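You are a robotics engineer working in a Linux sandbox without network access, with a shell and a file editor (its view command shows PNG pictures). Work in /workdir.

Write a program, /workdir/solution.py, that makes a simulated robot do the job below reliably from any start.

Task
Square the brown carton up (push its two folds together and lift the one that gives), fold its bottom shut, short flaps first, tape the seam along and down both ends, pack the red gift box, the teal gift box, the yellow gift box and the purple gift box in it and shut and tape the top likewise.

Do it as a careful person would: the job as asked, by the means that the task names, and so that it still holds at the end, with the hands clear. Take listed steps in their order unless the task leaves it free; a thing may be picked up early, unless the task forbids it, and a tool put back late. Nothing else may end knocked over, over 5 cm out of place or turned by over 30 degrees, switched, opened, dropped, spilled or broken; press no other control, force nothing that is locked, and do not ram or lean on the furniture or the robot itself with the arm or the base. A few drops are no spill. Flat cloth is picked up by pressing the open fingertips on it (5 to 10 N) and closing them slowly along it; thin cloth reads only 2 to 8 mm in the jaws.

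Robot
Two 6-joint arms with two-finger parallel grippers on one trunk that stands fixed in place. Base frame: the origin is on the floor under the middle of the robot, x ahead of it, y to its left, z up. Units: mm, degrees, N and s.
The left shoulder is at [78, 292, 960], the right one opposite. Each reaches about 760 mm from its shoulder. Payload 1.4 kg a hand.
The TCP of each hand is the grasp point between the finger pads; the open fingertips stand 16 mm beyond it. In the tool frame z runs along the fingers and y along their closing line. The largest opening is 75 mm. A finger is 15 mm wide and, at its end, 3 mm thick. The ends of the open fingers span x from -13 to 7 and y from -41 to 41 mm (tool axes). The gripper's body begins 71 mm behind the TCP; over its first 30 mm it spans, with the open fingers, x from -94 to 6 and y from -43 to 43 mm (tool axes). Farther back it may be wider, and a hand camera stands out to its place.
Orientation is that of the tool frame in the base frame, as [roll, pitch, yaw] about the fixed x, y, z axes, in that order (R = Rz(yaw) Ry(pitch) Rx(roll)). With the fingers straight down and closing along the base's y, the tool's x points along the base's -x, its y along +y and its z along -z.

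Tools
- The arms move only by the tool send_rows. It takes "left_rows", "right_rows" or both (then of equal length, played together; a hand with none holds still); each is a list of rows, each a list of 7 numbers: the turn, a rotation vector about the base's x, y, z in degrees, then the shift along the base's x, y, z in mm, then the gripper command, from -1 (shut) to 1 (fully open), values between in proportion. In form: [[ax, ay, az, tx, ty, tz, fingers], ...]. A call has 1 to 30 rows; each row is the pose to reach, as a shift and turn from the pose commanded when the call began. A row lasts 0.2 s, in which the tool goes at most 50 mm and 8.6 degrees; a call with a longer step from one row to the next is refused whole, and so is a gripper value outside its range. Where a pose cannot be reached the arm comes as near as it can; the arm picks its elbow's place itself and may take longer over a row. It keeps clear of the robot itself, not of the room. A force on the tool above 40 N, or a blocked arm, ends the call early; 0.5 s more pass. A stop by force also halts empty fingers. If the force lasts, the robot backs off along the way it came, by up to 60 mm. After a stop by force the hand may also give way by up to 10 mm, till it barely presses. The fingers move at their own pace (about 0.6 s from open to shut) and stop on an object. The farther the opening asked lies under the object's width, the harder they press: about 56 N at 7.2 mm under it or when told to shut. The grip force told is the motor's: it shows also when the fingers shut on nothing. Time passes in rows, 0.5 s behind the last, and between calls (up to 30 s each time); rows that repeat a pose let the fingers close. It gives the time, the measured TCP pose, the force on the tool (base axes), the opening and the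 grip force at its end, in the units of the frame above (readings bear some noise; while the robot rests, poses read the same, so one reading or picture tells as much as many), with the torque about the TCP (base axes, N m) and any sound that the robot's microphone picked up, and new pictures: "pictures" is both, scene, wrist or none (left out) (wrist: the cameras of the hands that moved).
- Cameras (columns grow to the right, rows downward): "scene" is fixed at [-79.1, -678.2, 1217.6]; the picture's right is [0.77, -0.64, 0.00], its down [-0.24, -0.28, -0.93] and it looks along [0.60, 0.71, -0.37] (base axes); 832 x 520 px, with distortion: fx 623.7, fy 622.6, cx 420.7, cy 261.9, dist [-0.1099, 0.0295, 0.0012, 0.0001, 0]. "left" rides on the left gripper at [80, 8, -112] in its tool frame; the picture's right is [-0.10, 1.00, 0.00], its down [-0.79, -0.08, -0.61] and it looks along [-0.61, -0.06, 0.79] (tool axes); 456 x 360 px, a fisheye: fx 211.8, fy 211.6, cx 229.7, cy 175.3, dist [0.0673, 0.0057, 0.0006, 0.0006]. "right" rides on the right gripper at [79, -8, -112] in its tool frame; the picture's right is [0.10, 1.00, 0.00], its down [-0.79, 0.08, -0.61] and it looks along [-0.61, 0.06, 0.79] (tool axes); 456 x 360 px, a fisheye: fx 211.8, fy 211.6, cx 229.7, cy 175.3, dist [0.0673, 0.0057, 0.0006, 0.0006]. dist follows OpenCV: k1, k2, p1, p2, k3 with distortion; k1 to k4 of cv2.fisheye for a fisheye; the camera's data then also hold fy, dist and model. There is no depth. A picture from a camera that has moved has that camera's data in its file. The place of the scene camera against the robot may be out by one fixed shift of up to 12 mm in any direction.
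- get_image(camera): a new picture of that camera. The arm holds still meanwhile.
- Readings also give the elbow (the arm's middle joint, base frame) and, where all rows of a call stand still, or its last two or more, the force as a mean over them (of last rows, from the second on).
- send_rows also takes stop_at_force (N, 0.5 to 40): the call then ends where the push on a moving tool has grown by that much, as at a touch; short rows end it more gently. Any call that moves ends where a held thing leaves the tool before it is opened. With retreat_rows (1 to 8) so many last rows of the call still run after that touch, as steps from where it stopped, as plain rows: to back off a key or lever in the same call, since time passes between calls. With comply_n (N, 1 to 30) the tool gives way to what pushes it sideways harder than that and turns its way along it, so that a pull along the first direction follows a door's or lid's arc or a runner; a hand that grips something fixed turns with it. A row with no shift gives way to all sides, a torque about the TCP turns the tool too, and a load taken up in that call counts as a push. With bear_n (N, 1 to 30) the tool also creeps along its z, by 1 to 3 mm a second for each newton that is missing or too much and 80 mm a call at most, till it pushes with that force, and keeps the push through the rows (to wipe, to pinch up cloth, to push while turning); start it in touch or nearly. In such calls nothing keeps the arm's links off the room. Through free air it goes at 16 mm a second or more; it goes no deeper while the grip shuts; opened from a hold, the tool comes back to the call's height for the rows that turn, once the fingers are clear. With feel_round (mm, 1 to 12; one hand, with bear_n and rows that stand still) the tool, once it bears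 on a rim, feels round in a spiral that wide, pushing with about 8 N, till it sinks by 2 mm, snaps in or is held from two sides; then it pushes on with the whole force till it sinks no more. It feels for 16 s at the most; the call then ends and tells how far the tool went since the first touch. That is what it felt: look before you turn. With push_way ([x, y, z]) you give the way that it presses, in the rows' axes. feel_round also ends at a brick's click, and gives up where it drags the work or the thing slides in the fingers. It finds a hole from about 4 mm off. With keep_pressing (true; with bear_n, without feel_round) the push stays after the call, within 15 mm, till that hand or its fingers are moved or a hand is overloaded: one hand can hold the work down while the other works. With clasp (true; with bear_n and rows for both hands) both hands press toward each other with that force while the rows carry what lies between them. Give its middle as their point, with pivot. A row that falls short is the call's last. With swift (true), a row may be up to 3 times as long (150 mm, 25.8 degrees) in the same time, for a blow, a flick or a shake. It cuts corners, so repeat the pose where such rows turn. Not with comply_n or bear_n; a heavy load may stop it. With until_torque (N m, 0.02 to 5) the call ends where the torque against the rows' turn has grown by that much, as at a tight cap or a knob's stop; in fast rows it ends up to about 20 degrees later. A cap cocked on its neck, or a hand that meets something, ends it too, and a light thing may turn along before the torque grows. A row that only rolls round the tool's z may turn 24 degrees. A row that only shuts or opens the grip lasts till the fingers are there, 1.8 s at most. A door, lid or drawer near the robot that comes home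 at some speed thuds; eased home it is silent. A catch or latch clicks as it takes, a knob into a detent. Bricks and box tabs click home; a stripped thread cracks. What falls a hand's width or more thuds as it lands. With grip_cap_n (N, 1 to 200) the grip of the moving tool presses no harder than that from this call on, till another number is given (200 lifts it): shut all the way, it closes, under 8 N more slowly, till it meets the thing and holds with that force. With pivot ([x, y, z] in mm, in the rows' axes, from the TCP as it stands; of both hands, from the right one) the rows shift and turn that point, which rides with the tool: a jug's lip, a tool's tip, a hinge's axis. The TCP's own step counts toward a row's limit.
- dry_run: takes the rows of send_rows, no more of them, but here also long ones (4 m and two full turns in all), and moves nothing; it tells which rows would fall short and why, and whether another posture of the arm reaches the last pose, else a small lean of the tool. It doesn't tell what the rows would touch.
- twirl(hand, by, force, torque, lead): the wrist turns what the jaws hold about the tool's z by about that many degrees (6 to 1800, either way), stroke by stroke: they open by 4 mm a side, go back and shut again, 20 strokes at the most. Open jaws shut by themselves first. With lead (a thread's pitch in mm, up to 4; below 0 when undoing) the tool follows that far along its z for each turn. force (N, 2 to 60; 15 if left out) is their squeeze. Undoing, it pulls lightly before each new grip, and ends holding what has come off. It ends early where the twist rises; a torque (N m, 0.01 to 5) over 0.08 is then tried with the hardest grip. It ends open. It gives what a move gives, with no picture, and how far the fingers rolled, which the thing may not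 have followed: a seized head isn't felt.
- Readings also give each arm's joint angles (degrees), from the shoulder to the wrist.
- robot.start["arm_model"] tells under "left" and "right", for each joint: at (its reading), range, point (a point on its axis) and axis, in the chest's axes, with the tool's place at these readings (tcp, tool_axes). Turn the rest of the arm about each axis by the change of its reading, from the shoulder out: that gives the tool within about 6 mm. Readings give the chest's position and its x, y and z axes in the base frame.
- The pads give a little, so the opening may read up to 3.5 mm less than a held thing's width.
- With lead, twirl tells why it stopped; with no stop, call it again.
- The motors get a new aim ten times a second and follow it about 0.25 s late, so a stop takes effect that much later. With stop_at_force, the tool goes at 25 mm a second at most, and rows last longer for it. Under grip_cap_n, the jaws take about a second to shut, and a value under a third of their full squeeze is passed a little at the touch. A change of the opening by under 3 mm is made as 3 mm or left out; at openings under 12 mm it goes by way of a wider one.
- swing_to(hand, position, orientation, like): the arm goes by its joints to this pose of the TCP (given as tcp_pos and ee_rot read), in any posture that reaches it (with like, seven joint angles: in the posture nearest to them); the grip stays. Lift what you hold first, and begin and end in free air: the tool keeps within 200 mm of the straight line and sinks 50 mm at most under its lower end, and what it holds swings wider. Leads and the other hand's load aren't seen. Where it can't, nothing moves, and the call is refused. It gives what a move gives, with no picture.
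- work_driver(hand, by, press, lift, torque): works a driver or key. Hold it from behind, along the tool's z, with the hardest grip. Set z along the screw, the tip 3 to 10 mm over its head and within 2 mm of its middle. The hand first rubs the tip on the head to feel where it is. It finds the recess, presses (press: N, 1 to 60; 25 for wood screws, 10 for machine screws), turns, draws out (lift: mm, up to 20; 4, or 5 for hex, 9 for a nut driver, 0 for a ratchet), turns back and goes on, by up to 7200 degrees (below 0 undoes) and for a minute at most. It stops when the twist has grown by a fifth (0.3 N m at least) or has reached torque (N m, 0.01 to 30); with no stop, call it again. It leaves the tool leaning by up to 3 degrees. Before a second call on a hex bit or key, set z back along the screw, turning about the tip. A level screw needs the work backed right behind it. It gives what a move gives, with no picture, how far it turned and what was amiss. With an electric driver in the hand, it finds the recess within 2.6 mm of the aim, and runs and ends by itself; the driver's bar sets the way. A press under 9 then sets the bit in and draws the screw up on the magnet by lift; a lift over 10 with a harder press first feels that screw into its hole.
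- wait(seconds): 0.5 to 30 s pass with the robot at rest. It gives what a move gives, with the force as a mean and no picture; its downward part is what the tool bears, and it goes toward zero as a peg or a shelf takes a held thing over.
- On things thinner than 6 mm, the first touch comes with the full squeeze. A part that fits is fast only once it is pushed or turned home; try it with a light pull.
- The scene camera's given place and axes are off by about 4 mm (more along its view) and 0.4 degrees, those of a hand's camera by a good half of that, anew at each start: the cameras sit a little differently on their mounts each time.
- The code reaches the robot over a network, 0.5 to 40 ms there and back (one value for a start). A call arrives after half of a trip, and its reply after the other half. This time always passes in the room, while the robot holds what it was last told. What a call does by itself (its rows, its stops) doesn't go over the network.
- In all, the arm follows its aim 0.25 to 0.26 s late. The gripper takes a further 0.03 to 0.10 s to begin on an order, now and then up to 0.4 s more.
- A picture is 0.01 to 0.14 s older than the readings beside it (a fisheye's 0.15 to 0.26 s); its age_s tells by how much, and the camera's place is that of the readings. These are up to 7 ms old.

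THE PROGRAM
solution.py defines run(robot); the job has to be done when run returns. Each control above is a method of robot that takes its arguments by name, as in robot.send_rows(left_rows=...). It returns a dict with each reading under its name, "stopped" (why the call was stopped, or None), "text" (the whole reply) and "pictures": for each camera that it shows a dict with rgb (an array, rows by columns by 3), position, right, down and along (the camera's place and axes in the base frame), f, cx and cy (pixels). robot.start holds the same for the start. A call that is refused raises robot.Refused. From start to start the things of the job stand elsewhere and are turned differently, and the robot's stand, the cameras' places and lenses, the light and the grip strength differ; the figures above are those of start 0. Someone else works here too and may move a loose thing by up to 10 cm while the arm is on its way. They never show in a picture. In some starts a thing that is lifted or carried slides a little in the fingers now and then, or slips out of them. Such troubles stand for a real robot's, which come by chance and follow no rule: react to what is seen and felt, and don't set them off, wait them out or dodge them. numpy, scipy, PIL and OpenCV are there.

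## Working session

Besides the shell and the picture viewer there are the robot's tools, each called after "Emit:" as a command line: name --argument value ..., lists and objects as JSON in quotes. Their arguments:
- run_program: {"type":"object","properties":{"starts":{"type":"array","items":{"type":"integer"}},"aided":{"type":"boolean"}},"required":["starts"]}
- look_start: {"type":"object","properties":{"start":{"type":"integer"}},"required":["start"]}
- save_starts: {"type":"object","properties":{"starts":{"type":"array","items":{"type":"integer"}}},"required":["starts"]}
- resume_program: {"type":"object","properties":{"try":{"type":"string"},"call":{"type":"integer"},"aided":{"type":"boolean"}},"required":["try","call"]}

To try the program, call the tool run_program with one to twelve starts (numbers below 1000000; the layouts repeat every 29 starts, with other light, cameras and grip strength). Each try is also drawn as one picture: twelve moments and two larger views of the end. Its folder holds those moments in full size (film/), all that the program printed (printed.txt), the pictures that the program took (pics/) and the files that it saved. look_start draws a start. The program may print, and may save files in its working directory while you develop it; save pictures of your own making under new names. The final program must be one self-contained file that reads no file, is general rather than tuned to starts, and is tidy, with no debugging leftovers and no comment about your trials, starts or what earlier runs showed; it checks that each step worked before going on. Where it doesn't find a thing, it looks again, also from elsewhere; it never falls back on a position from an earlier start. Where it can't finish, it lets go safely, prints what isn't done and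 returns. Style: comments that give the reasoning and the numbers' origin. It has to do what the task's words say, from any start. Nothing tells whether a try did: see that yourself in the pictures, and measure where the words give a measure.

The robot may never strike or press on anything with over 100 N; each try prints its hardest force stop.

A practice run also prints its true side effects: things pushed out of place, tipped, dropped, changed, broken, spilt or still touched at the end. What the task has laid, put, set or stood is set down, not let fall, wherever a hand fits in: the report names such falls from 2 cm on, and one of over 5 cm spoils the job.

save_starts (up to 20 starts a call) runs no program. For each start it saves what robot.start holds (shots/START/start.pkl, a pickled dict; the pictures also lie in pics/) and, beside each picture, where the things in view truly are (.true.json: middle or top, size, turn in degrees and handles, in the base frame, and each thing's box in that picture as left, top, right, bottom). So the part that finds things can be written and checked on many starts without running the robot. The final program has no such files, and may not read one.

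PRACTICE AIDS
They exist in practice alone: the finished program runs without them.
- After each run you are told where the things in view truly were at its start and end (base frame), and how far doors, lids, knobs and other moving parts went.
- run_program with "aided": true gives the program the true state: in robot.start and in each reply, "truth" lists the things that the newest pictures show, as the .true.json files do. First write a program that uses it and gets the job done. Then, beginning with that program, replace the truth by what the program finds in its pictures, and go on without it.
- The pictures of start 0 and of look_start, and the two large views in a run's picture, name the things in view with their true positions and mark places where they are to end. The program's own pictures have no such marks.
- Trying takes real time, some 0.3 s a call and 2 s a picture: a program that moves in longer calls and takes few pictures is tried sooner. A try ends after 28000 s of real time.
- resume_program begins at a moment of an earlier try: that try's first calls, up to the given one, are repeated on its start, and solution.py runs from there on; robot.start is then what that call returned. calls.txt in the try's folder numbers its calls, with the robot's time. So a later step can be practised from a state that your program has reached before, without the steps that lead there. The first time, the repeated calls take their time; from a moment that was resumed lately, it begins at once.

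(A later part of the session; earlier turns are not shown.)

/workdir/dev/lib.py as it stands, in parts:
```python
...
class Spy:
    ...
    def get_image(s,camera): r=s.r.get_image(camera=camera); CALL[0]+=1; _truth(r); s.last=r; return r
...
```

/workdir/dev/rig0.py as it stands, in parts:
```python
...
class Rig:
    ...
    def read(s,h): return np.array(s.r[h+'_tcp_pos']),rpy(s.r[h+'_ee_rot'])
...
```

```bash
cd /workdir && sed -n 1992,2302p solution.py; sed -n 405,440p solution.py
```

```text
    def fold_bottom_short(self):
        """Bent in by 145 degrees, the short flaps spring back to level."""
        self.fold_short({"left": 145, "right": 145})

    def fold_top(self):
        """The gifts stop the left flap just past level, so the right hand holds it down until the far flap is over it."""
        if self.box.flaps[0] < 45 or self.box.flaps[1] < 75:
            self.fold_short({"left": 97, "right": 145})
        arms, box, (pinch, most) = self.arms, self.box, self.pinching_end(1)
        passing = arms.along("left", [pinch(0, opening=40), pinch(LOCKING, opening=4)])
        others, swept = self.around() + box.blocks((1, SHORT, -1)), [box.panel(LONG, 1, LOCKING * f) for f in (0.4, 0.7, 1)]

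        def place(n, fold, out):
            hinge, outward, normal = box.flap(SHORT, -1, fold)
            return hinge + PUSH_AT * outward + out * normal + n * box.N, normal

        def ranking(n):
            stops = [Stop(place(n, fold, out)[0], blocks=others + swept * (fold > 90), near=[box.panel(SHORT, -1, fold)])
                     for fold, out in ((55, 30), (55, 4), (99, 4), (99, 45))]
            return arms["right"].rank(stops, lambda G: angle(G[..., 2], -Z) ** 2 / 200, other=passing, want=18)

        best = merged({n: ranking(n) for n in (-24, -12, 0)})

        def hold(fold, out=2, effort=0):
            p, normal = place(best.variant[0], fold, out)
            return Way(p, best.R[0], 0, -effort * normal)

        def let_off():
            arms.relax("right")
            arms.go({"right": [hold(90), hold(90, 90)]})
            arms.travel({"right": ASIDE["right"]}, self.around() + [box.hull(FLAP)])

        self.maybe += [box]
        self.approach(right=hold(box.flaps[0], 30), left=pinch(out=55, opening=40))
        arms.go({"right": hold(box.flaps[0], 18)}, learn=0.8)
        arms.go({"right": [hold(between(box.flaps[0], 94, f), effort=5 * f) for f in (0, 0.3, 0.6, 1)]},
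                pace=8, learn=0.6, free={"right": Z})
        if box.local(arms.at("right"))[2] > 12:
            raise Trouble("a short flap is stuck")
        self.roll_in(1, pinch, most, let_off)

    # -------- taping

    def grip_gun(self, grip):
        """Returns the gun's place."""
        arms, eyes = self.arms, self.eyes
        self.travel(right=on_gun(eyes.places["gun"], grip, 75, 56), left=ASIDE["left"])
        arms.settle({"right": on_gun(eyes.close_look("right", "gun", self.box), grip, 45)})
        place = eyes.close_look("right", "gun", self.box)
        self.home = self.home or place
        arms.settle({"right": on_gun(place, grip)}, pace=12)
        arms.grip({"right": on_gun(place, grip)}, *ON_HANDLE)
        return place

    def leave_gun(self, place, grip):
        arms = self.arms
        arms.held["right"], self.eyes.places["gun"] = NOTHING, place
        self.carried.pop("right", None)
        arms.go({"right": on_gun(place, grip, -3)}, pace=4)
        arms.go({"right": on_gun(place, grip, 0, 52)}, dwell=3)
        arms.relax()
        arms.go({"right": on_gun(place, grip, 70)})

    def slide_gun(self, goal):
        """Slide and turn the lying gun to a place on its board, or as far toward it as one grip reaches."""
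        def moments(start, side, lean, roll, share):
            """The jaws roll the gun as they shut, and the hand rights it on the way."""
            yaw = goal.yaw + wrap(start.yaw - goal.yaw)
            return [(Place(between(start.foot, goal.foot, f * share), between(yaw, goal.yaw, f * share)),
                     gun_grip(side, lean, roll * (1 - f))) for f in np.linspace(0, 1, 7)]

        least = np.inf
        for cost, *move in GUN_MOVES:
            if cost < least:
                margin = self.gun_margins(moments(self.eyes.places["gun"], *move)).min()
                cost += shortfall(margin, 12) + 10 * shortfall(margin, 2)
                if cost < least:
                    least, best = cost, move
        start = self.grip_gun(gun_grip(*best[:3]))
        path = moments(start, *best)
        up, bearing = (40, GUN_WEIGHT) if best[2] or start.foot[2] < ON_BOARD else (0, 2.5)  # lifted, it clears the board's edge
        self.arms.go({"right": [on_gun(*moment, up)._replace(force=bearing * Z) for moment in path]}, pace=9)
        self.leave_gun(self.eyes.ground(path[-1][0]), path[-1][1])

    def return_gun(self):
        if self.home and "gun" in self.eyes.places:
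            self.slide_gun(self.home)

    def gun_margins(self, moments):
        """How far the arm is from its limits and from the carton, on the gun and over it, for each (place, grip)."""
        arm, ways = self.arms["right"], [on_gun(*moment, up) for moment in moments for up in (0, 75)]
        q, margins = arm.inverse(np.array([way.at for way in ways]), np.array([way.R for way in ways]))
        return np.minimum(margins, clearance(arm.body(q, 56), self.box.blocks())).reshape(-1, 2).min(1)

    def gun_station(self):
        """Where the gun must lie for the working grip, which the last joint can't turn to as the gun is found."""
        gun = self.home or self.eyes.places["gun"]
        backs, yaws = np.array(list(product(range(0, 141, 20), range(10, 81, 3)))).T
        moments = [(Place(gun.foot - back * yawed(gun.yaw)[:, 0], yaw), WORKING_GRIP) for back, yaw in zip(backs, yaws)]
        return moments[np.argmin(shortfall(self.gun_margins(moments), 9) + backs / 20 + yaws / 10)][0]

    def hold_gun(self, place, grip):
        p, R = grip
        balls = np.c_[(GUN_BALLS[:, :3] - p) @ R, GUN_BALLS[:, 3]]
        self.arms.held["right"] = Held(self.arms.width("right"), balls, (GUN_CENTRE - p) @ R, GUN_WEIGHT)
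        self.carried["right"] = "gun", place, grip

    def gun_has_slid(self):
        """Whether the roller is off its place in the working grip by more than the picture may err (12 mm) and the arm makes up for.

        If so, the new grip is noted."""
        grip = self.eyes.gun_in_hand(WORKING_GRIP)
        slid = grip is not None and norm(grip[0] @ grip[1] - WORKING_GRIP[0] @ WORKING_GRIP[1]) > 20
        if slid:
            self.hold_gun(self.carried["right"][1], grip)
        return slid

    def take_gun(self, station):
        """Wherever it is taken from, it will be put down at the station."""
        place = self.grip_gun(WORKING_GRIP)
        del self.eyes.places["gun"]
        self.hold_gun(station, WORKING_GRIP)
        self.arms.go({"right": [on_gun(place, WORKING_GRIP, up) for up in (15, 75)]}, pace=10)

    def put_gun(self):
        arms = self.arms
        for _ in range(2):  # level in the hand, it may turn under its weight on the way
            self.gun_has_slid()
            _, place, grip = self.carried["right"]
            self.travel(pace=26, right=on_gun(place, grip, 75))
        arms.go({"right": on_gun(place, grip, 25)}, learn=0.8)
        arms.go({"right": on_gun(place, grip, 8)}, pace=8, learn=0.8)
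        arms.go({"right": on_gun(place, grip)}, pace=4)
        self.leave_gun(place, grip)

    def gun(self, u, a, tilt, force=ZERO):
        """The gun with its roller on the seam's line, its handle leaning by `tilt` to the left."""
        U, (grip_at, grip) = self.box.U, WORKING_GRIP
        axes = np.array([U * sind(tilt) - Z * cosd(tilt), Z * sind(tilt) + U * cosd(tilt), -self.box.N]).T
        return Way(self.box.point(u, 0, a), axes @ grip, None, force, -grip_at @ grip)

    def far_lean(self):
        """The gun's tilt on the left wall: under 45 degrees the blade cuts, and too far over the hand meets the robot's plate."""
        room = lambda tilt: clearance(self.arms.body("right", self.arms.solve("right", self.gun(-ON_WALL - 5, -52, tilt))[0]), ROOM)
        return max([tilt for tilt in range(52, 63, 2) if room(tilt) > 0] + [52])

    def round_edge(self):
        """The gun's ways round the top's left edge. It leans farther there, so that the hand passes under the left elbow."""
        U, lean = self.box.U, self.far_lean()
        return [self.gun(u, a, lean + more, -pull * U - push * Z)
                for u, a, more, pull, push in ((-105, ON_TOP, 10, 1, 5), (-ON_WALL, ON_TOP - 6, 13, 1, 2.5), (-ON_WALL - 10, -10, 7, 0, 1))]

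    def line_up(self):
        """The gun may have turned in the fingers, and beside the seam it lays no tape."""
        arms, (grip_at, grip) = self.arms, WORKING_GRIP
        p, R = arms.pose("right")
        axes = R @ grip.T
        offset = self.eyes.band_offset(p - axes @ grip_at, axes, self.box)
        if abs(offset) > 12:  # 4 degrees: the roller would bear on one end
            raise Trouble("the gun has slid in the fingers")
        arms.nudge["right"] = arms.nudge["right"] + 0.8 * offset * axes[:, 2]

    def follow(self, sign):
        """The roller on an end wall shows how far the carton has slid."""
        slid = self.box.local(self.arms.at("right"))[0] - sign * ON_WALL
        self.box = self.box.but(centre=self.box.centre + self.box.U * slid)

    def tape_on(self):
        """Roll the gun up the right wall and along the seam; returns the sounds from the seam."""
        arms, U, gun = self.arms, self.box.U, self.gun

        # The left hand's two fingertips hold the two long flaps down, and the carton against the
        # roller. The steeper the hand, the harder it can press and the better its pads grip.
        def hold(a, opening, force=ZERO, pitch=None):
            return Way(self.box.point(-50, 0, a), frame(U * cosd(pitch or steepest) - Z * sind(pitch or steepest), -U), opening, force)

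        steepest = max([p for p in range(40, 86, 3) if all(arms.solve("left", hold(a, 0, pitch=p))[1] > 9 for a in (0, 75))] + [40])
        self.travel(pace=26, right=gun(ON_WALL + 40, -20, -3))
        if self.gun_has_slid():
            raise Trouble("the gun has slid in the fingers")
        self.approach(left=hold(75, 75))
        self.line_up()
        self.maybe = [self.box, self.box.but(flaps=(90,) * 4)]
        arms.settle({"left": hold(58, 75), "right": gun(ON_WALL + 18, -40, -3)})
        arms.go({"left": [hold(38, 70, -4 * Z), hold(24, 58, -9 * Z), hold(10, 50, -11 * Z)]},  # the jaws follow the flaps' edges
                pace=8, learn=0.5, free={"left": Z}, slack=26)
        pressing, both = hold(6, 50, -17 * Z), {"left": Z, "right": U}
        arms.go({"left": pressing, "right": gun(ON_WALL, -40, -3, -U)}, pace=6, learn=0.6, free=both, slack=26)

        # The tape sticks from 2 N on, and the joints' friction may take 4 N. The left hand bears part of that push.
        self.tied = True
        arms.listen()
        arms.go({"left": pressing._replace(force=pressing.force + 2.5 * U), "right": gun(ON_WALL, -40, -3, -6.5 * U)},
                pace=6, learn=0.6, free=both, slack=26)
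        arms.go({"right": gun(ON_WALL, -18, -3, 1.5 * Z - 6.5 * U)}, pace=6, learn=0.4, free={"right": U})
        self.follow(1)
        if "rip" not in arms.listen():
            self.tied = False
            raise Trouble("the tape doesn't stick")

        # Pressed down before it is well over the edge, the roller would roll back.
        arms.go({"right": [gun(ON_WALL, -2, -3, 1.5 * Z - 6 * U), gun(ON_WALL - 4, ON_TOP + 2, 0, Z - 1.5 * U),
                           gun(ON_WALL - 26, ON_TOP + 3, 0, -U)]}, pace=6)
        arms.go({"right": [gun(ON_WALL - 28, ON_TOP, 0, -U - 7 * Z), gun(70, ON_TOP, 0, -U - 9 * Z)]}, pace=7, learn=0.6, free={"right": Z})
        arms.go({"right": gun(45, ON_TOP, 0, -U - 9 * Z)}, pace=7, learn=0.6, free={"right": Z})

        # The tape holds the flaps now. The left hand makes way, and presses beside the seam.
        lean = self.far_lean()
        along = [gun(u, ON_TOP, tilt, -U - 7 * Z) for u, tilt in ((5, 12), (-35, 26), (-65, 40), (-90, lean))]
        down = [*self.round_edge(), gun(-ON_WALL, -50, lean, 6 * U), gun(-ON_WALL - 8, -50, 24, 3 * U), gun(-ON_WALL - 25, -45, 40)]
        stops = [Stop(self.box.point(*PRESS_AT, a), blocks=self.around(), near=[self.box.hull()], force=-push * Z)
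                 for a, push in ((6, 13), (45, 0))]  # MAX_LAG leaves 13 N of the 15 that are asked for
        best = arms["left"].rank(stops, lambda G: (angle(G[..., 2], -Z) - 40) ** 2 / 300, ORIENTATIONS[ORIENTATIONS[:, 2, 0] < 0],
                                 other=arms.along("right", along + down), want=15, keep=1500)
        press = lambda a, force=ZERO: Way(self.box.point(*PRESS_AT, a), best.R[0], 0, force)
        arms.relax("left")
        arms.go({"left": [pressing._replace(at=arms.at("left"), force=ZERO), hold(60, 50)]})
        self.travel(left=press(50))
        arms.go({"left": press(20)}, learn=0.8)
        arms.go({"left": [press(6, -2 * Z), press(6, -15 * Z)]}, pace=9)
        for way in along:
            arms.go({"right": way}, pace=8, learn=0.6, free={"right": Z}, slack=22)
        return arms.listen()

    def tape_off(self):
        """Roll down the left wall; returns the sounds of that."""
        arms, U, gun, pressing, lean = self.arms, self.box.U, self.gun, self.arms.way["left"], self.far_lean()
        arms.nudge["right"] = arms.nudge["right"] + Z * (arms.way["right"].at - arms.at("right"))[2]  # the roller is known to be on the top
        lighter = pressing._replace(force=-10 * Z)  # then the left elbow is aimed higher
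        arms.go({"left": [lighter, lighter, pressing], "right": self.round_edge()}, pace=7)
        touching = gun(-ON_WALL, -12, lean, 2.5 * U - Z)  # higher, it would roll back over the edge
        arms.go({"right": touching}, pace=6, learn=0.6, free={"right": U})
        self.follow(-1)
        arms.listen()
        arms.go({"left": pressing._replace(force=pressing.force - 2.5 * U), "right": gun(-ON_WALL, -14, lean, 6 * U - Z)},
                pace=6, learn=0.5, free={"left": Z, "right": U}, slack=26)
        for a in (-32, -50):
            arms.go({"right": gun(-ON_WALL, a, lean, 6 * U - Z)}, pace=6, learn=0.5, free={"right": U})
        return arms.listen()

    def cut(self):
        """At the foot of the left wall, the gun is raised till its blade cuts the tape."""
        arms, gun, left = self.arms, self.gun, self.arms.way["left"]._replace(force=ZERO)
        for out, a, tilt, push in ((3, -50, 36, 4), (8, -50, 24, 3), (8, -62, 24, 3), (14, -66, 12, 2)):
            arms.go({"right": gun(-ON_WALL - out, a, tilt, push * self.box.U)}, pace=9)
            if "snap" in arms.listen():
                break
        else:
            raise Trouble("the tape isn't cut")
        self.tied = False
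        arms.relax()
        arms.go({"left": [left, left._replace(at=left.at + 14 * Z)], "right": [gun(-ON_WALL - 25, -45, 40), gun(-ON_WALL - 40, -30, 45)]})
        self.box = self.box.but(flaps=(90,) * 4)
        self.travel(pace=26, left=ASIDE["left"], right=gun(ON_WALL, 80, 0))

    def tape(self):
        """Tape that is laid rips off the roll: the seam counts as taped if each stretch was heard, and then doesn't look bare."""
        gun, station = self.eyes.places["gun"], self.gun_station()
        if self.gun_margins([(gun, WORKING_GRIP)])[0] < 3 and apart(*gun[:2], *station[:2]) > 15:
            return self.slide_gun(station)
        self.take_gun(station)
        sounds = self.tape_on(), self.tape_off()
        self.laid = all("rip" in heard for heard in sounds)
        self.cut()
        self.put_gun()

    # -------- turning over

    def clasp(self, state, *legs):
        """The shut fingertips clasp the carton by its end walls and take it through the stages of each leg without a pause.

        state(t) gives the point between the fingertips, the hands' turn, and the carton."""
        arms, stages = self.arms, sorted(set().union(*legs))
        first, last = stages[0], stages[-1]

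        def ranking(h):
            s, stops = SIDE[h], []
            for t, out in ((first, 30), *((t, 3) for t in stages), (last, 30)):
                axle, T, carton = state(t)
                stops.append(Stop(axle + s * carton.U * (113.5 + out), T, self.around() + carton.blocks()))
            return arms[h].rank(stops, lambda G: (angle(G[..., 2], -s * self.box.U) - 45) ** 2 / 100, want=12)

        chosen, _ = choose_both(arms, **{h: ranking(h) for h in SIDE})

        def ways(t, out=3, push=4.5, up=0):
            axle, T, carton = state(t)
            return {h: Way(axle + s * carton.U * (113.5 + out) + up * Z, T @ chosen[h], 0, -s * carton.U * push) for h, s in SIDE.items()}

        self.approach(**ways(first, 40, 0, 15))
        arms.settle(ways(first, 20, 0))
        arms.go(ways(first, push=1), pace=5, learn=0.5, free={h: self.box.U for h in SIDE})
        arms.go(ways(first), pace=4, dwell=2)
        for leg in legs:
            arms.go(together([ways(t) for a, b in zip(leg, leg[1:]) for t in np.linspace(a, b, 6)[1:]]), pace=9)
        arms.relax()
        arms.go(together([ways(last, push=0), ways(last, 30, 0)]), pace=8)

    def move_back(self):
        """Slide the standing carton to its place. Clasped near the robot's side, it is in reach even if it has turned away."""
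        box = self.box

        def state(f):
            spin = yawed(f * (self.berth.yaw - box.yaw))
            carton = box.but(centre=between(box.centre, self.berth.centre, f), U=spin @ box.U)
            return carton.point(0, -50, -30), spin, carton

        self.moves += 1
        self.clasp(state, (0, 0.5, 1))
        self.box = state(1)[2]

    def tip_over(self):
        q = read + self[h].beyond(read, self.torque(h, read, way.point, way.force))
        q[0] -= 0.15 * np.tanh((self.sent[h][0] - read[0]) / 0.2)  # no weight takes up the first joint's play
        return q

    def pose(self, h):
        p, R = self[h].forward(self.joints(h))
        return p + self.nudge[h], R

    def at(self, h):
        p, R = self.pose(h)
        return p + R @ self.way[h].point

    def width(self, h):
        return self.reply[h + "_opening"]

    def body(self, h, q=None, opening=None):
        return self[h].body(self.joints(h) if q is None else q, self.width(h) if opening is None else opening, [self.held[h].balls])

    def along(self, h, ways):
        """The arm's bodies at all these ways, as one."""
        joints = [self.solve(h, way)[0] for way in ways]
        return np.concatenate([self[h].body(q, way.opening or self.opening[h], [self.held[h].balls], self[h].lag(q, way.point, way.force))
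                               for q, way in zip(joints, ways)])

    def solve(self, h, way):
        return self[h].inverse(way.at - way.R @ way.point - self.nudge[h], way.R)

    def take_stock(self, h):
        self.sent[h], self.learnt[h], self.way[h] = self.reading(h), np.zeros(6), Way(ZERO, DOWN)
        self.way[h] = Way(*self.pose(h), point=ZERO)

    def torque(self, h, q, point, force):
        held = self.held[h]
        return self[h].jacobian(q, point)[:, :3] @ force + self[h].jacobian(q, held.centre)[:, 2] * held.weight

    def command(self, h, way):
```

```bash
cd /workdir && cmp solution.py dev/final_v3.py && cat > solution.py <<'E'
def run(robot):
    print(robot.start["text"])
    print({k: v for k, v in robot.start.items() if "reach" in k})
    print(robot.get_image(camera="scene")["text"][:200])
E
```

```text
(no output)
```

Emit:
resume_program --try "114_start337" --call 624

```text
start 337: the program ran to its end; ended at 1267 s after 1 calls; force stops 0; side effects: carton front top is still touched; tape gun is still touched; picture: runs/115_start337/film.png
truly, at the start (base frame, mm): red gift box middle [557.0, 249.0, 786.0], turned -100.0 degrees; brown carton inside top [468.0, -95.0, 818.0], turned -83.0 degrees; teal gift box middle [534.0, 152.0, 786.0], turned -107.0 degrees; yellow gift box middle [654.0, 226.0, 786.0], turned -105.0 degrees; purple gift box middle [631.0, 128.0, 786.0], turned -98.0 degrees; brown carton left bottom flap middle [424.0, -65.0, 748.0], turned to 0.0 degrees (shut 90.0, open 0.0); brown carton front bottom flap middle [424.0, -100.0, 742.0], turned to 0.0 degrees (shut 90.0, open 0.0); brown carton back bottom flap middle [441.0, -249.0, 751.0], turned to 0.0 degrees (shut 90.0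, open 0.0); brown carton left wall middle [508.0, -55.0, 748.0], turned to 2.0 degrees (shut 90.0, open 0.0); brown carton right bottom flap middle [449.0, -283.0, 744.0], turned to -0.0 degrees (shut 90.0, open 0.0); brown carton back wall middle [529.0, -239.0, 751.0], turned to 178.0 degrees (shut 90.0, open 0.0); gift board middle [594.0, 189.0, 744.0], turned -103.0 degrees; brown carton left top flap middle [593.0, -45.0, 748.0], turned to 0.0 degrees (shut 90.0, open 0.0); brown carton right wall middle [533.0, -274.0, 744.0], turned to 2.0 degrees (shut 90.0, open 0.0)
truly, at the end (base frame, mm): brown carton middle [551.0, -126.0, 792.0], turned -61.0 degrees; red gift box middle [484.0, -77.0, 785.0], turned 27.0 degrees; brown carton inside top [484.0, -163.0, 748.0], turned -61.0 degrees; teal gift box middle [518.0, -139.0, 781.0], turned -153.0 degrees; yellow gift box middle [416.0, -115.0, 785.0], turned 117.0 degrees; purple gift box middle [451.0, -180.0, 781.0], turned 118.0 degrees; brown carton left top flap middle [450.0, -100.0, 839.0], turned to 90.0 degrees (shut 90.0, open 0.0); red tape gun middle [398.0, -10.0, 977.0], turned -61.0 degrees; brown carton front top flap middle [518.0, -144.0, 843.0], turned to 90.3 degrees (shut 90.0, open 0.0); brown carton left wall middle [431.0, -67.0, 792.0], turned to 88.4 degrees (shut 90.0, open 0.0); brown carton left bottom flap middle [450.0, -100.0, 745.0], turned to 89.7 degrees (shut 90.0, open 0.0); brown carton back top flap middle [452.0, -185.0, 843.0], turned to 90.3 degrees (shut 90.0, open 0.0); brown carton front bottom flap middle [518.0, -144.0, 742.0], turned to 90.0 degrees (shut 90.0, open 0.0); brown carton right top flap middle [520.0, -230.0, 839.0], turned to 90.0 degrees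 (shut 90.0, open 0.0); brown carton back wall middle [419.0, -203.0, 792.0], turned to 91.6 degrees (shut 90.0, open 0.0); brown carton back bottom flap middle [452.0, -185.0, 742.0], turned to 90.0 degrees (shut 90.0, open 0.0)
truly, parts that move: brown carton left bottom flap turns from 90 (shut) to 0 (open) degrees: 0 at the start, 0 to 150.2 on the way, 89.7 at the end; brown carton front bottom flap turns from 90 (shut) to 0 (open) degrees: 0 at the start, -0.6 to 90.3 on the way, 90 at the end; brown carton back bottom flap turns from 90 (shut) to 0 (open) degrees: 0 at the start, -11.9 to 90.3 on the way, 90 at the end; brown carton left wall turns from 90 (shut) to 0 (open) degrees: 2 at the start, 2 to 134.7 on the way, 88.4 at the end; brown carton right bottom flap turns from 90 (shut) to 0 (open) degrees: -0 at the start, -1.2 to 147 on the way, 89.7 at the end; brown carton back wall turns from 90 (shut) to 0 (open) degrees: 178 at the start, 45.3 to 178 on the way, 91.6 at the end; brown carton left top flap turns from 90 (shut) to 0 (open) degrees: 0 at the start, 0 to 102.5 on the way, 90 at the end; brown carton right wall turns from 90 (shut) to 0 (open) degrees: 2 at the start, 2 to 134.7 on the way, 88.4 at the end
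clock: 1267.0
left_tcp_pos: [498.6, -58.4, 844.9]
left_ee_rot: [-136.7, 48.5, 136.2]
left_ft_force: [0.0, 0.6, 13.9]
left_torque: [-0.09, -0.11, 0.02]
left_opening: 0.0
left_grip_force: 44.3
left_joint angles: [26.3, 59.1, 0.0, 62.0, 25.8, 35.1, -20.3]
left_elbow: [281.2, 190.9, 1095.0]
right_tcp_pos: [374.4, 38.0, 998.0]
right_ee_rot: [-97.0, 32.1, -74.2]
right_ft_force: [-0.9, -2.4, 3.0]
right_torque: [-0.66, -0.27, 0.04]
right_opening: 21.8
right_grip_force: 57.8
right_joint angles: [65.0, 15.0, 0.0, 129.8, -46.3, 135.2, -51.7]
right_elbow: [97.0, -220.0, 1215.0]
right hand out of reach, approached as far as the arm can: row 10 (row 10: the arm would meet the other arm; short by 6.0 mm and 1.0 degrees)
right joints allow a turn about the tool's z of: [20.0, 0.0]
chest position: [-0.4, 0.1, 959.8]
chest axes: [[1.0, 0.0, 0.0003], [0.0, 1.0, 0.0], [-0.0003, 0.0, 1.0]]
heard: rip
{'right hand out of reach, approached as far as the arm can': 'row 10 (row 10: the arm would meet the other arm; short by 6.0 mm and 1.0 degrees)'}
taken
```

```bash
cd /workdir && cp dev/final_v3.py solution.py && cmp solution.py dev/final_v3.py && echo restored
```

```text
restored
```

```bash
cd /workdir && python3 - <<'E'
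import glob,os,re,hashlib
h=lambda p: hashlib.md5(open(p,'rb').read()).hexdigest()[:6]
names={h(f):os.path.basename(f) for f in glob.glob('dev/final_v*.py')}
L={}
for d in glob.glob('runs/*_start*'):
    n,s=map(int,re.findall(r'\d+',os.path.basename(d)))
    p=d+'/printed.txt'
    if not os.path.exists(p): continue
    t=open(p).read()
    if 'open the flat' in t[:3000] and n>=85:
        L.setdefault(s%29,[]).append((n,s,'Done' if 'Done.' in t[-600:] else 'no',names.get(h(d+'/solution.py'),'dev')))
for k in range(29): print(k,sorted(L.get(k,[]))[-3:])
E
uptime; nproc
```

```text
0 [(102, 290, 'Done', 'final_v1.py')]
1 [(102, 291, 'Done', 'final_v1.py')]
2 [(102, 292, 'no', 'final_v1.py')]
3 [(102, 293, 'Done', 'final_v1.py')]
4 [(102, 294, 'Done', 'final_v1.py')]
5 [(102, 295, 'Done', 'final_v1.py'), (107, 324, 'Done', 'final_v2.py')]
6 [(102, 296, 'Done', 'final_v1.py'), (107, 325, 'Done', 'final_v2.py')]
7 [(102, 297, 'Done', 'final_v1.py'), (107, 326, 'Done', 'final_v2.py')]
8 [(102, 298, 'Done', 'final_v1.py'), (107, 327, 'Done', 'final_v2.py')]
9 [(102, 299, 'Done', 'final_v1.py'), (107, 328, 'Done', 'final_v2.py')]
10 [(107, 329, 'Done', 'final_v2.py')]
11 [(107, 330, 'Done', 'final_v2.py')]
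12 [(107, 331, 'Done', 'final_v2.py'), (114, 360, 'Done', 'final_v3.py')]
13 [(107, 332, 'Done', 'final_v2.py')]
14 [(107, 333, 'Done', 'final_v2.py')]
15 [(114, 334, 'Done', 'final_v3.py')]
16 [(114, 335, 'Done', 'final_v3.py')]
17 [(114, 336, 'Done', 'final_v3.py')]
18 [(114, 337, 'Done', 'final_v3.py')]
19 [(114, 338, 'Done', 'final_v3.py')]
20 [(114, 339, 'Done', 'final_v3.py')]
21 []
22 []
23 [(114, 342, 'Done', 'final_v3.py')]
24 [(114, 343, 'Done', 'final_v3.py')]
25 []
26 []
27 [(114, 346, 'Done', 'final_v3.py')]
28 []
 21:11:23 up 21:34,  0 users,  load average: 0.25, 0.10, 0.06
2
```

Emit:
run_program --starts '[340,341,344,345,347,348,349,350,351,352]'

```text
start 340: the program ran to its end; ended at 1285 s after 610 calls; force stops 0; side effects: none; picture: runs/116_start340/film.png
truly, at the start (base frame, mm): brown carton middle [460.0, -105.0, 742.0], turned -11.0 degrees; red gift box middle [493.0, 99.0, 786.0], turned 73.0 degrees; brown carton inside top [451.0, -148.0, 818.0], turned -11.0 degrees; teal gift box middle [527.0, 193.0, 786.0], turned 66.0 degrees; yellow gift box middle [399.0, 133.0, 786.0], turned 68.0 degrees; purple gift box middle [433.0, 227.0, 786.0], turned 75.0 degrees; brown carton left wall middle [425.0, -98.0, 748.0], turned to 2.0 degrees (shut 90.0, open 0.0); brown carton left bottom flap middle [409.0, -181.0, 748.0], turned to 0.0 degrees (shut 90.0, open 0.0); gift board middle [463.0, 163.0, 744.0], turned 70.0 degrees; brown carton left top flap middle [442.0, -14.0, 748.0], turned to 0.0 degrees (shut 90.0, open 0.0); brown carton front bottom flap middle [443.0, -192.0, 742.0], turned to 0.0 degrees (shut 90.0, open 0.0); brown carton front top flap middle [477.0, -17.0, 742.0], turned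 to 0.0 degrees (shut 90.0, open 0.0); brown carton back wall middle [607.0, -133.0, 751.0], turned to 178.0 degrees (shut 90.0, open 0.0); brown carton back bottom flap middle [590.0, -221.0, 751.0], turned to 0.0 degrees (shut 90.0, open 0.0)
truly, at the end (base frame, mm): brown carton middle [544.0, -101.0, 792.0], turned -54.0 degrees; brown carton left top flap middle [441.0, -88.0, 839.0], turned to 90.0 degrees (shut 90.0, open 0.0); brown carton back top flap middle [454.0, -173.0, 843.0], turned to 90.2 degrees (shut 90.0, open 0.0); brown carton left wall middle [417.0, -58.0, 792.0], turned to 87.7 degrees (shut 90.0, open 0.0); brown carton back wall middle [423.0, -196.0, 792.0], turned to 92.3 degrees (shut 90.0, open 0.0); brown carton front top flap middle [513.0, -123.0, 843.0], turned to 90.3 degrees (shut 90.0, open 0.0); brown carton right top flap middle [525.0, -209.0, 838.0], turned to 92.4 degrees (shut 90.0, open 0.0); brown carton back bottom flap middle [454.0, -173.0, 742.0], turned to 90.0 degrees (shut 90.0, open 0.0); gift board middle [463.0, 163.0, 744.0], turned 70.0 degrees; brown carton right wall middle [549.0, -239.0, 792.0], turned to 87.7 degrees (shut 90.0, open 0.0)
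truly, parts that move: brown carton left wall turns from 90 (shut) to 0 (open) degrees: 2 at the start, 2 to 135 on the way, 87.7 at the end; brown carton left bottom flap turns from 90 (shut) to 0 (open) degrees: 0 at the start, 0 to 151.9 on the way, 89.7 at the end; brown carton left top flap turns from 90 (shut) to 0 (open) degrees: 0 at the start, 0 to 101.6 on the way, 90 at the end; brown carton front bottom flap turns from 90 (shut) to 0 (open) degrees: 0 at the start, -0.2 to 90.4 on the way, 90 at the end; brown carton front top flap turns from 90 (shut) to 0 (open) degrees: 0 at the start, -11.1 to 90.3 on the way, 90.3 at the end; brown carton back wall turns from 90 (shut) to 0 (open) degrees: 178 at the start, 45 to 178 on the way, 92.3 at the end; brown carton back bottom flap turns from 90 (shut) to 0 (open) degrees: 0 at the start, -11.5 to 90.4 on the way, 90 at the end; brown carton back top flap turns from 90 (shut) to 0 (open) degrees: 0 at the start, -0.1 to 90.3 on the way, 90.2 at the end
open the flat carton
open the flat carton
stand it on its end
square it up
fold the bottom's short flaps
fold the bottom's far flap
fold the bottom's near flap
tape the bottom
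tape the bottom
tip the carton over
stand it on its bottom
pack the red gift box
pack the red gift box
pack the teal gift box
pack the teal gift box
pack the yellow gift box
pack the yellow gift box
pack the purple gift box
pack the purple gift box
fold the top's short flaps
fold the top's near flap
tape the top
put the tape gun back
Done.

start 341: the program ran to its end; ended at 1202 s after 571 calls; force stops 0; side effects: none; picture: runs/116_start341/film.png
truly, at the start (base frame, mm): red gift box middle [545.0, 194.0, 786.0], turned 165.0 degrees; brown carton inside top [466.0, -113.0, 818.0], turned -106.0 degrees; teal gift box middle [449.0, 224.0, 786.0], turned 158.0 degrees; yellow gift box middle [515.0, 99.0, 786.0], turned 160.0 degrees; purple gift box middle [419.0, 129.0, 786.0], turned 167.0 degrees; brown carton front bottom flap middle [423.0, -101.0, 742.0], turned to 0.0 degrees (shut 90.0, open 0.0); brown carton left bottom flap middle [437.0, -68.0, 748.0], turned to 0.0 degrees (shut 90.0, open 0.0); gift board middle [482.0, 161.0, 744.0], turned 162.0 degrees; brown carton back bottom flap middle [383.0, -245.0, 751.0], turned to 0.0 degrees (shut 90.0, open 0.0); brown carton left wall middle [518.0, -91.0, 748.0], turned to 2.0 degrees (shut 90.0, open 0.0); brown carton back wall middle [468.0, -269.0, 751.0], turned to 178.0 degrees (shut 90.0, open 0.0); brown carton left top flap middle [600.0, -114.0, 748.0], turned to 0.0 degrees (shut 90.0, open 0.0); brown carton front top flap middle [594.0, -149.0, 742.0], turned to 0.0 degrees (shut 90.0, open 0.0); brown carton back top flap middle [554.0, -293.0, 751.0], turned to 0.0 degrees (shut 90.0, open 0.0)
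truly, at the end (base frame, mm): brown carton middle [544.0, -111.0, 792.0], turned -56.0 degrees; brown carton left top flap middle [442.0, -95.0, 839.0], turned to 90.0 degrees (shut 90.0, open 0.0); brown carton back top flap middle [452.0, -182.0, 843.0], turned to 90.2 degrees (shut 90.0, open 0.0); brown carton left wall middle [419.0, -65.0, 792.0], turned to 87.4 degrees (shut 90.0, open 0.0); brown carton back wall middle [421.0, -203.0, 792.0], turned to 92.6 degrees (shut 90.0, open 0.0); brown carton front top flap middle [512.0, -133.0, 843.0], turned to 90.3 degrees (shut 90.0, open 0.0); brown carton right top flap middle [523.0, -219.0, 838.0], turned to 91.4 degrees (shut 90.0, open 0.0); gift board middle [482.0, 161.0, 744.0], turned 162.0 degrees; brown carton right wall middle [546.0, -249.0, 792.0], turned to 87.4 degrees (shut 90.0, open 0.0)
truly, parts that move: brown carton front bottom flap turns from 90 (shut) to 0 (open) degrees: 0 at the start, -1.4 to 90.4 on the way, 90 at the end; brown carton left bottom flap turns from 90 (shut) to 0 (open) degrees: 0 at the start, 0 to 155.6 on the way, 89.7 at the end; brown carton back bottom flap turns from 90 (shut) to 0 (open) degrees: 0 at the start, -10.3 to 90.3 on the way, 90 at the end; brown carton left wall turns from 90 (shut) to 0 (open) degrees: 2 at the start, 2 to 135 on the way, 87.4 at the end; brown carton back wall turns from 90 (shut) to 0 (open) degrees: 178 at the start, 45 to 178 on the way, 92.6 at the end; brown carton left top flap turns from 90 (shut) to 0 (open) degrees: 0 at the start, 0 to 101.8 on the way, 90 at the end; brown carton front top flap turns from 90 (shut) to 0 (open) degrees: 0 at the start, -13 to 90.3 on the way, 90.3 at the end; brown carton back top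 flap turns from 90 (shut) to 0 (open) degrees: 0 at the start, 0 to 90.3 on the way, 90.2 at the end
open the flat carton
open the flat carton
stand it on its end
square it up
fold the bottom's short flaps
fold the bottom's far flap
fold the bottom's near flap
tape the bottom
tape the bottom
tip the carton over
stand it on its bottom
pack the red gift box
pack the red gift box
pack the teal gift box
pack the teal gift box
pack the yellow gift box
pack the yellow gift box
pack the purple gift box
pack the purple gift box
fold the top's short flaps
fold the top's near flap
tape the top
put the tape gun back
Done.

start 344: the program ran to its end; ended at 1285 s after 616 calls; force stops 0; side effects: none; picture: runs/116_start344/film.png
truly, at the start (base frame, mm): red gift box middle [452.0, 134.0, 786.0], turned -1.0 degrees; brown carton inside top [515.0, -111.0, 818.0], turned -114.0 degrees; teal gift box middle [551.0, 127.0, 786.0], turned -8.0 degrees; yellow gift box middle [459.0, 233.0, 786.0], turned -6.0 degrees; purple gift box middle [558.0, 226.0, 786.0], turned 1.0 degrees; brown carton back bottom flap middle [414.0, -231.0, 751.0], turned to 0.0 degrees (shut 90.0, open 0.0); brown carton front bottom flap middle [475.0, -94.0, 742.0], turned to 0.0 degrees (shut 90.0, open 0.0); brown carton left bottom flap middle [492.0, -63.0, 748.0], turned to 0.0 degrees (shut 90.0, open 0.0); brown carton right bottom flap middle [404.0, -265.0, 744.0], turned to -0.0 degrees (shut 90.0, open 0.0); gift board middle [505.0, 180.0, 744.0], turned -4.0 degrees; brown carton back wall middle [496.0, -267.0, 751.0], turned to 178.0 degrees (shut 90.0, open 0.0); brown carton left wall middle [570.0, -97.0, 748.0], turned to 2.0 degrees (shut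 90.0, open 0.0); brown carton back top flap middle [577.0, -302.0, 751.0], turned to 0.0 degrees (shut 90.0, open 0.0); brown carton front top flap middle [637.0, -165.0, 742.0], turned to 0.0 degrees (shut 90.0, open 0.0); brown carton left top flap middle [648.0, -131.0, 748.0], turned to 0.0 degrees (shut 90.0, open 0.0)
truly, at the end (base frame, mm): brown carton middle [545.0, -115.0, 792.0], turned -55.0 degrees; brown carton left top flap middle [441.0, -99.0, 839.0], turned to 90.0 degrees (shut 90.0, open 0.0); brown carton back top flap middle [451.0, -183.0, 843.0], turned to 90.2 degrees (shut 90.0, open 0.0); brown carton left wall middle [418.0, -68.0, 792.0], turned to 89.0 degrees (shut 90.0, open 0.0); brown carton back wall middle [420.0, -205.0, 792.0], turned to 91.0 degrees (shut 90.0, open 0.0); brown carton front top flap middle [513.0, -136.0, 843.0], turned to 90.3 degrees (shut 90.0, open 0.0); brown carton right top flap middle [524.0, -220.0, 839.0], turned to 90.0 degrees (shut 90.0, open 0.0); gift board middle [505.0, 180.0, 744.0], turned -4.0 degrees; brown carton right wall middle [546.0, -251.0, 792.0], turned to 89.0 degrees (shut 90.0, open 0.0)
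truly, parts that move: brown carton back bottom flap turns from 90 (shut) to 0 (open) degrees: 0 at the start, -11.3 to 90.4 on the way, 90 at the end; brown carton front bottom flap turns from 90 (shut) to 0 (open) degrees: 0 at the start, -1 to 90.4 on the way, 90 at the end; brown carton left bottom flap turns from 90 (shut) to 0 (open) degrees: 0 at the start, 0 to 152 on the way, 89.7 at the end; brown carton right bottom flap turns from 90 (shut) to 0 (open) degrees: -0 at the start, -1.1 to 145.1 on the way, 89.7 at the end; brown carton back wall turns from 90 (shut) to 0 (open) degrees: 178 at the start, 45 to 178 on the way, 91 at the end; brown carton left wall turns from 90 (shut) to 0 (open) degrees: 2 at the start, 2 to 135 on the way, 89 at the end; brown carton back top flap turns from 90 (shut) to 0 (open) degrees: 0 at the start, 0 to 90.3 on the way, 90.2 at the end; brown carton front top flap turns from 90 (shut) to 0 (open) degrees: 0 at the start, -11.5 to 90.3 on the way, 90.3 at the end
open the flat carton
open the flat carton
stand it on its end
square it up
fold the bottom's short flaps
fold the bottom's far flap
fold the bottom's near flap
tape the bottom
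tape the bottom
tip the carton over
stand it on its bottom
pack the red gift box
pack the red gift box
Trouble: not where it was: red
pack the red gift box
pack the teal gift box
pack the teal gift box
pack the yellow gift box
pack the yellow gift box
pack the purple gift box
pack the purple gift box
fold the top's short flaps
fold the top's near flap
tape the top
put the tape gun back
Done.

start 345: the program ran to its end; ended at 1207 s after 586 calls; force stops 0; side effects: none; picture: runs/116_start345/film.png
truly, at the start (base frame, mm): brown carton middle [471.0, -68.0, 742.0], turned -69.0 degrees; red gift box middle [433.0, 142.0, 786.0], turned 12.0 degrees; brown carton inside top [430.0, -84.0, 818.0], turned -69.0 degrees; teal gift box middle [532.0, 158.0, 786.0], turned 5.0 degrees; yellow gift box middle [418.0, 241.0, 786.0], turned 7.0 degrees; purple gift box middle [516.0, 257.0, 786.0], turned 14.0 degrees; brown carton left bottom flap middle [379.0, -66.0, 748.0], turned to 0.0 degrees (shut 90.0, open 0.0); brown carton front bottom flap middle [388.0, -100.0, 742.0], turned to 0.1 degrees (shut 90.0, open 0.0); gift board middle [475.0, 200.0, 744.0], turned 9.0 degrees; brown carton left wall middle [458.0, -35.0, 748.0], turned to 2.0 degrees (shut 90.0, open 0.0); brown carton back bottom flap middle [443.0, -240.0, 751.0], turned to 0.0 degrees (shut 90.0, open 0.0); brown carton left top flap middle [537.0, -4.0, 748.0], turned to 0.0 degrees (shut 90.0, open 0.0); brown carton front top flap middle [554.0, -35.0, 742.0], turned to 0.1 degrees (shut 90.0, open 0.0); brown carton right bottom flap middle [460.0, -271.0, 744.0], turned to -0.0 degrees (shut 90.0, open 0.0); brown carton back wall middle [526.0, -207.0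, 751.0], turned to 178.0 degrees (shut 90.0, open 0.0); brown carton right wall middle [539.0, -240.0, 744.0], turned to 2.0 degrees (shut 90.0, open 0.0)
truly, at the end (base frame, mm): brown carton middle [543.0, -114.0, 792.0], turned -56.0 degrees; brown carton left top flap middle [439.0, -97.0, 839.0], turned to 90.0 degrees (shut 90.0, open 0.0); brown carton back top flap middle [448.0, -180.0, 843.0], turned to 90.2 degrees (shut 90.0, open 0.0); brown carton left wall middle [417.0, -65.0, 792.0], turned to 89.3 degrees (shut 90.0, open 0.0); brown carton back wall middle [416.0, -202.0, 792.0], turned to 90.7 degrees (shut 90.0, open 0.0); brown carton front top flap middle [511.0, -136.0, 843.0], turned to 90.3 degrees (shut 90.0, open 0.0); brown carton right top flap middle [521.0, -219.0, 839.0], turned to 90.4 degrees (shut 90.0, open 0.0); brown carton back bottom flap middle [448.0, -180.0, 742.0], turned to 90.0 degrees (shut 90.0, open 0.0); gift board middle [475.0, 200.0, 744.0], turned 9.0 degrees; brown carton right wall middle [542.0, -251.0, 792.0], turned to 89.3 degrees (shut 90.0, open 0.0)
truly, parts that move: brown carton left bottom flap turns from 90 (shut) to 0 (open) degrees: 0 at the start, 0 to 152.3 on the way, 89.7 at the end; brown carton front bottom flap turns from 90 (shut) to 0 (open) degrees: 0.1 at the start, -1.3 to 90.4 on the way, 90.3 at the end; brown carton left wall turns from 90 (shut) to 0 (open) degrees: 2 at the start, 2 to 135 on the way, 89.3 at the end; brown carton back bottom flap turns from 90 (shut) to 0 (open) degrees: 0 at the start, -11.5 to 90.4 on the way, 90 at the end; brown carton left top flap turns from 90 (shut) to 0 (open) degrees: 0 at the start, 0 to 102.1 on the way, 90 at the end; brown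 carton front top flap turns from 90 (shut) to 0 (open) degrees: 0.1 at the start, -12.2 to 90.3 on the way, 90.3 at the end; brown carton right bottom flap turns from 90 (shut) to 0 (open) degrees: -0 at the start, -0.8 to 150 on the way, 89.7 at the end; brown carton back wall turns from 90 (shut) to 0 (open) degrees: 178 at the start, 45 to 178 on the way, 90.7 at the end
open the flat carton
open the flat carton
stand it on its end
square it up
fold the bottom's short flaps
fold the bottom's far flap
fold the bottom's near flap
tape the bottom
tape the bottom
tip the carton over
stand it on its bottom
pack the red gift box
pack the red gift box
pack the teal gift box
pack the teal gift box
pack the yellow gift box
pack the yellow gift box
pack the purple gift box
pack the purple gift box
fold the top's short flaps
fold the top's near flap
tape the top
put the tape gun back
Done.

start 347: the program ran to its end; ended at 1174 s after 547 calls; force stops 0; side effects: none; picture: runs/116_start347/film.png
truly, at the start (base frame, mm): red gift box middle [461.0, 197.0, 786.0], turned 178.0 degrees; brown carton inside top [418.0, -123.0, 818.0], turned -90.0 degrees; teal gift box middle [362.0, 205.0, 786.0], turned 171.0 degrees; yellow gift box middle [453.0, 97.0, 786.0], turned 173.0 degrees; purple gift box middle [353.0, 106.0, 786.0], turned -180.0 degrees; brown carton left bottom flap middle [378.0, -88.0, 748.0], turned to 0.0 degrees (shut 90.0, open 0.0); brown carton front bottom flap middle [374.0, -123.0, 742.0], turned to 0.0 degrees (shut 90.0, open 0.0); gift board middle [407.0, 151.0, 744.0], turned 175.0 degrees; brown carton left wall middle [463.0, -88.0, 748.0], turned to 2.0 degrees (shut 90.0, open 0.0); brown carton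 back bottom flap middle [373.0, -273.0, 751.0], turned to 0.0 degrees (shut 90.0, open 0.0); brown carton back wall middle [462.0, -273.0, 751.0], turned to 178.0 degrees (shut 90.0, open 0.0); brown carton left top flap middle [548.0, -89.0, 748.0], turned to 0.0 degrees (shut 90.0, open 0.0); brown carton front top flap middle [552.0, -124.0, 742.0], turned to 0.0 degrees (shut 90.0, open 0.0); brown carton back top flap middle [551.0, -274.0, 751.0], turned to 0.0 degrees (shut 90.0, open 0.0)
truly, at the end (base frame, mm): brown carton middle [544.0, -109.0, 792.0], turned -54.0 degrees; brown carton left top flap middle [439.0, -95.0, 839.0], turned to 90.0 degrees (shut 90.0, open 0.0); brown carton back top flap middle [451.0, -178.0, 843.0], turned to 90.2 degrees (shut 90.0, open 0.0); brown carton left wall middle [416.0, -64.0, 792.0], turned to 89.5 degrees (shut 90.0, open 0.0); brown carton back wall middle [420.0, -200.0, 792.0], turned to 90.5 degrees (shut 90.0, open 0.0); brown carton front top flap middle [513.0, -132.0, 843.0], turned to 90.3 degrees (shut 90.0, open 0.0); gift board middle [407.0, 151.0, 744.0], turned 175.0 degrees; brown carton right top flap middle [525.0, -215.0, 839.0], turned to 90.2 degrees (shut 90.0, open 0.0); brown carton right wall middle [547.0, -245.0, 792.0], turned to 89.5 degrees (shut 90.0, open 0.0)
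truly, parts that move: brown carton left bottom flap turns from 90 (shut) to 0 (open) degrees: 0 at the start, 0 to 154.1 on the way, 89.7 at the end; brown carton front bottom flap turns from 90 (shut) to 0 (open) degrees: 0 at the start, -0.9 to 90.4 on the way, 90 at the end; brown carton left wall turns from 90 (shut) to 0 (open) degrees: 2 at the start, 2 to 135 on the way, 89.5 at the end; brown carton back bottom flap turns from 90 (shut) to 0 (open) degrees: 0 at the start, -11.9 to 90.4 on the way, 90 at the end; brown carton back wall turns from 90 (shut) to 0 (open) degrees: 178 at the start, 45 to 178 on the way, 90.5 at the end; brown carton left top flap turns from 90 (shut) to 0 (open) degrees: 0 at the start, 0 to 102.7 on the way, 90 at the end; brown carton front top flap turns from 90 (shut) to 0 (open) degrees: 0 at the start, -11.2 to 90.3 on the way, 90.3 at the end; brown carton back top flap turns from 90 (shut) to 0 (open) degrees: 0 at the start, 0 to 90.3 on the way, 90.2 at the end
open the flat carton
open the flat carton
stand it on its end
square it up
fold the bottom's short flaps
fold the bottom's far flap
fold the bottom's near flap
tape the bottom
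tape the bottom
tip the carton over
stand it on its bottom
pack the red gift box
pack the red gift box
pack the teal gift box
pack the teal gift box
pack the yellow gift box
pack the yellow gift box
pack the purple gift box
fold the top's short flaps
fold the top's near flap
tape the top
put the tape gun back
Done.

start 348: the program ran to its end; ended at 1170 s after 569 calls; force stops 0; side effects: none; picture: runs/116_start348/film.png
truly, at the start (base frame, mm): brown carton middle [458.0, -33.0, 742.0], turned -75.0 degrees; red gift box middle [521.0, 204.0, 786.0], turned 103.0 degrees; brown carton inside top [415.0, -45.0, 818.0], turned -75.0 degrees; teal gift box middle [503.0, 303.0, 786.0], turned 96.0 degrees; yellow gift box middle [422.0, 186.0, 786.0], turned 98.0 degrees; purple gift box middle [404.0, 284.0, 786.0], turned 105.0 degrees; brown carton left bottom flap middle [366.0, -21.0, 748.0], turned to 0.0 degrees (shut 90.0, open 0.0); brown carton front bottom flap middle [372.0, -56.0, 742.0], turned to 0.0 degrees (shut 90.0, open 0.0); gift board middle [463.0, 244.0, 744.0], turned 100.0 degrees; brown carton left wall middle [448.0, 1.0, 748.0], turned to 2.0 degrees (shut 90.0, open 0.0); brown carton back bottom flap middle [411.0, -201.0, 751.0], turned to 0.0 degrees (shut 90.0, open 0.0); brown carton right bottom flap middle [424.0, -234.0, 744.0], turned to -0.0 degrees (shut 90.0, open 0.0); brown carton back wall middle [497.0, -178.0, 751.0], turned to 178.0 degrees (shut 90.0, open 0.0); brown carton left top flap middle [530.0, 23.0, 748.0], turned to 0.0 degrees (shut 90.0, open 0.0); brown carton front top flap middle [543.0, -10.0, 742.0], turned to 0.0 degrees (shut 90.0, open 0.0); brown carton right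 wall middle [506.0, -212.0, 744.0], turned to 2.0 degrees (shut 90.0, open 0.0)
truly, at the end (base frame, mm): brown carton left top flap middle [439.0, -97.0, 839.0], turned to 90.0 degrees (shut 90.0, open 0.0); brown carton back top flap middle [450.0, -180.0, 843.0], turned to 90.2 degrees (shut 90.0, open 0.0); brown carton left wall middle [417.0, -65.0, 792.0], turned to 89.2 degrees (shut 90.0, open 0.0); brown carton back wall middle [418.0, -202.0, 792.0], turned to 90.8 degrees (shut 90.0, open 0.0); brown carton front top flap middle [512.0, -135.0, 843.0], turned to 90.3 degrees (shut 90.0, open 0.0); brown carton back bottom flap middle [450.0, -180.0, 742.0], turned to 90.0 degrees (shut 90.0, open 0.0); brown carton right top flap middle [522.0, -218.0, 838.0], turned to 91.6 degrees (shut 90.0, open 0.0); gift board middle [463.0, 244.0, 744.0], turned 100.0 degrees; brown carton right wall middle [544.0, -250.0, 792.0], turned to 89.2 degrees (shut 90.0, open 0.0)
truly, parts that move: brown carton left bottom flap turns from 90 (shut) to 0 (open) degrees: 0 at the start, 0 to 151.2 on the way, 89.7 at the end; brown carton front bottom flap turns from 90 (shut) to 0 (open) degrees: 0 at the start, -0.6 to 90.4 on the way, 90 at the end; brown carton left wall turns from 90 (shut) to 0 (open) degrees: 2 at the start, 2 to 135 on the way, 89.2 at the end; brown carton back bottom flap turns from 90 (shut) to 0 (open) degrees: 0 at the start, -16.8 to 90.4 on the way, 90 at the end; brown carton right bottom flap turns from 90 (shut) to 0 (open) degrees: -0 at the start, -1.4 to 152.1 on the way, 89.7 at the end; brown carton back wall turns from 90 (shut) to 0 (open) degrees: 178 at the start, 45 to 178 on the way, 90.8 at the end; brown carton left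 top flap turns from 90 (shut) to 0 (open) degrees: 0 at the start, 0 to 102.4 on the way, 90 at the end; brown carton front top flap turns from 90 (shut) to 0 (open) degrees: 0 at the start, -11.8 to 90.3 on the way, 90.3 at the end
open the flat carton
open the flat carton
stand it on its end
square it up
fold the bottom's short flaps
fold the bottom's far flap
fold the bottom's near flap
tape the bottom
tape the bottom
tip the carton over
stand it on its bottom
pack the red gift box
pack the red gift box
pack the teal gift box
pack the teal gift box
pack the yellow gift box
pack the yellow gift box
pack the purple gift box
pack the purple gift box
fold the top's short flaps
fold the top's near flap
tape the top
put the tape gun back
Done.

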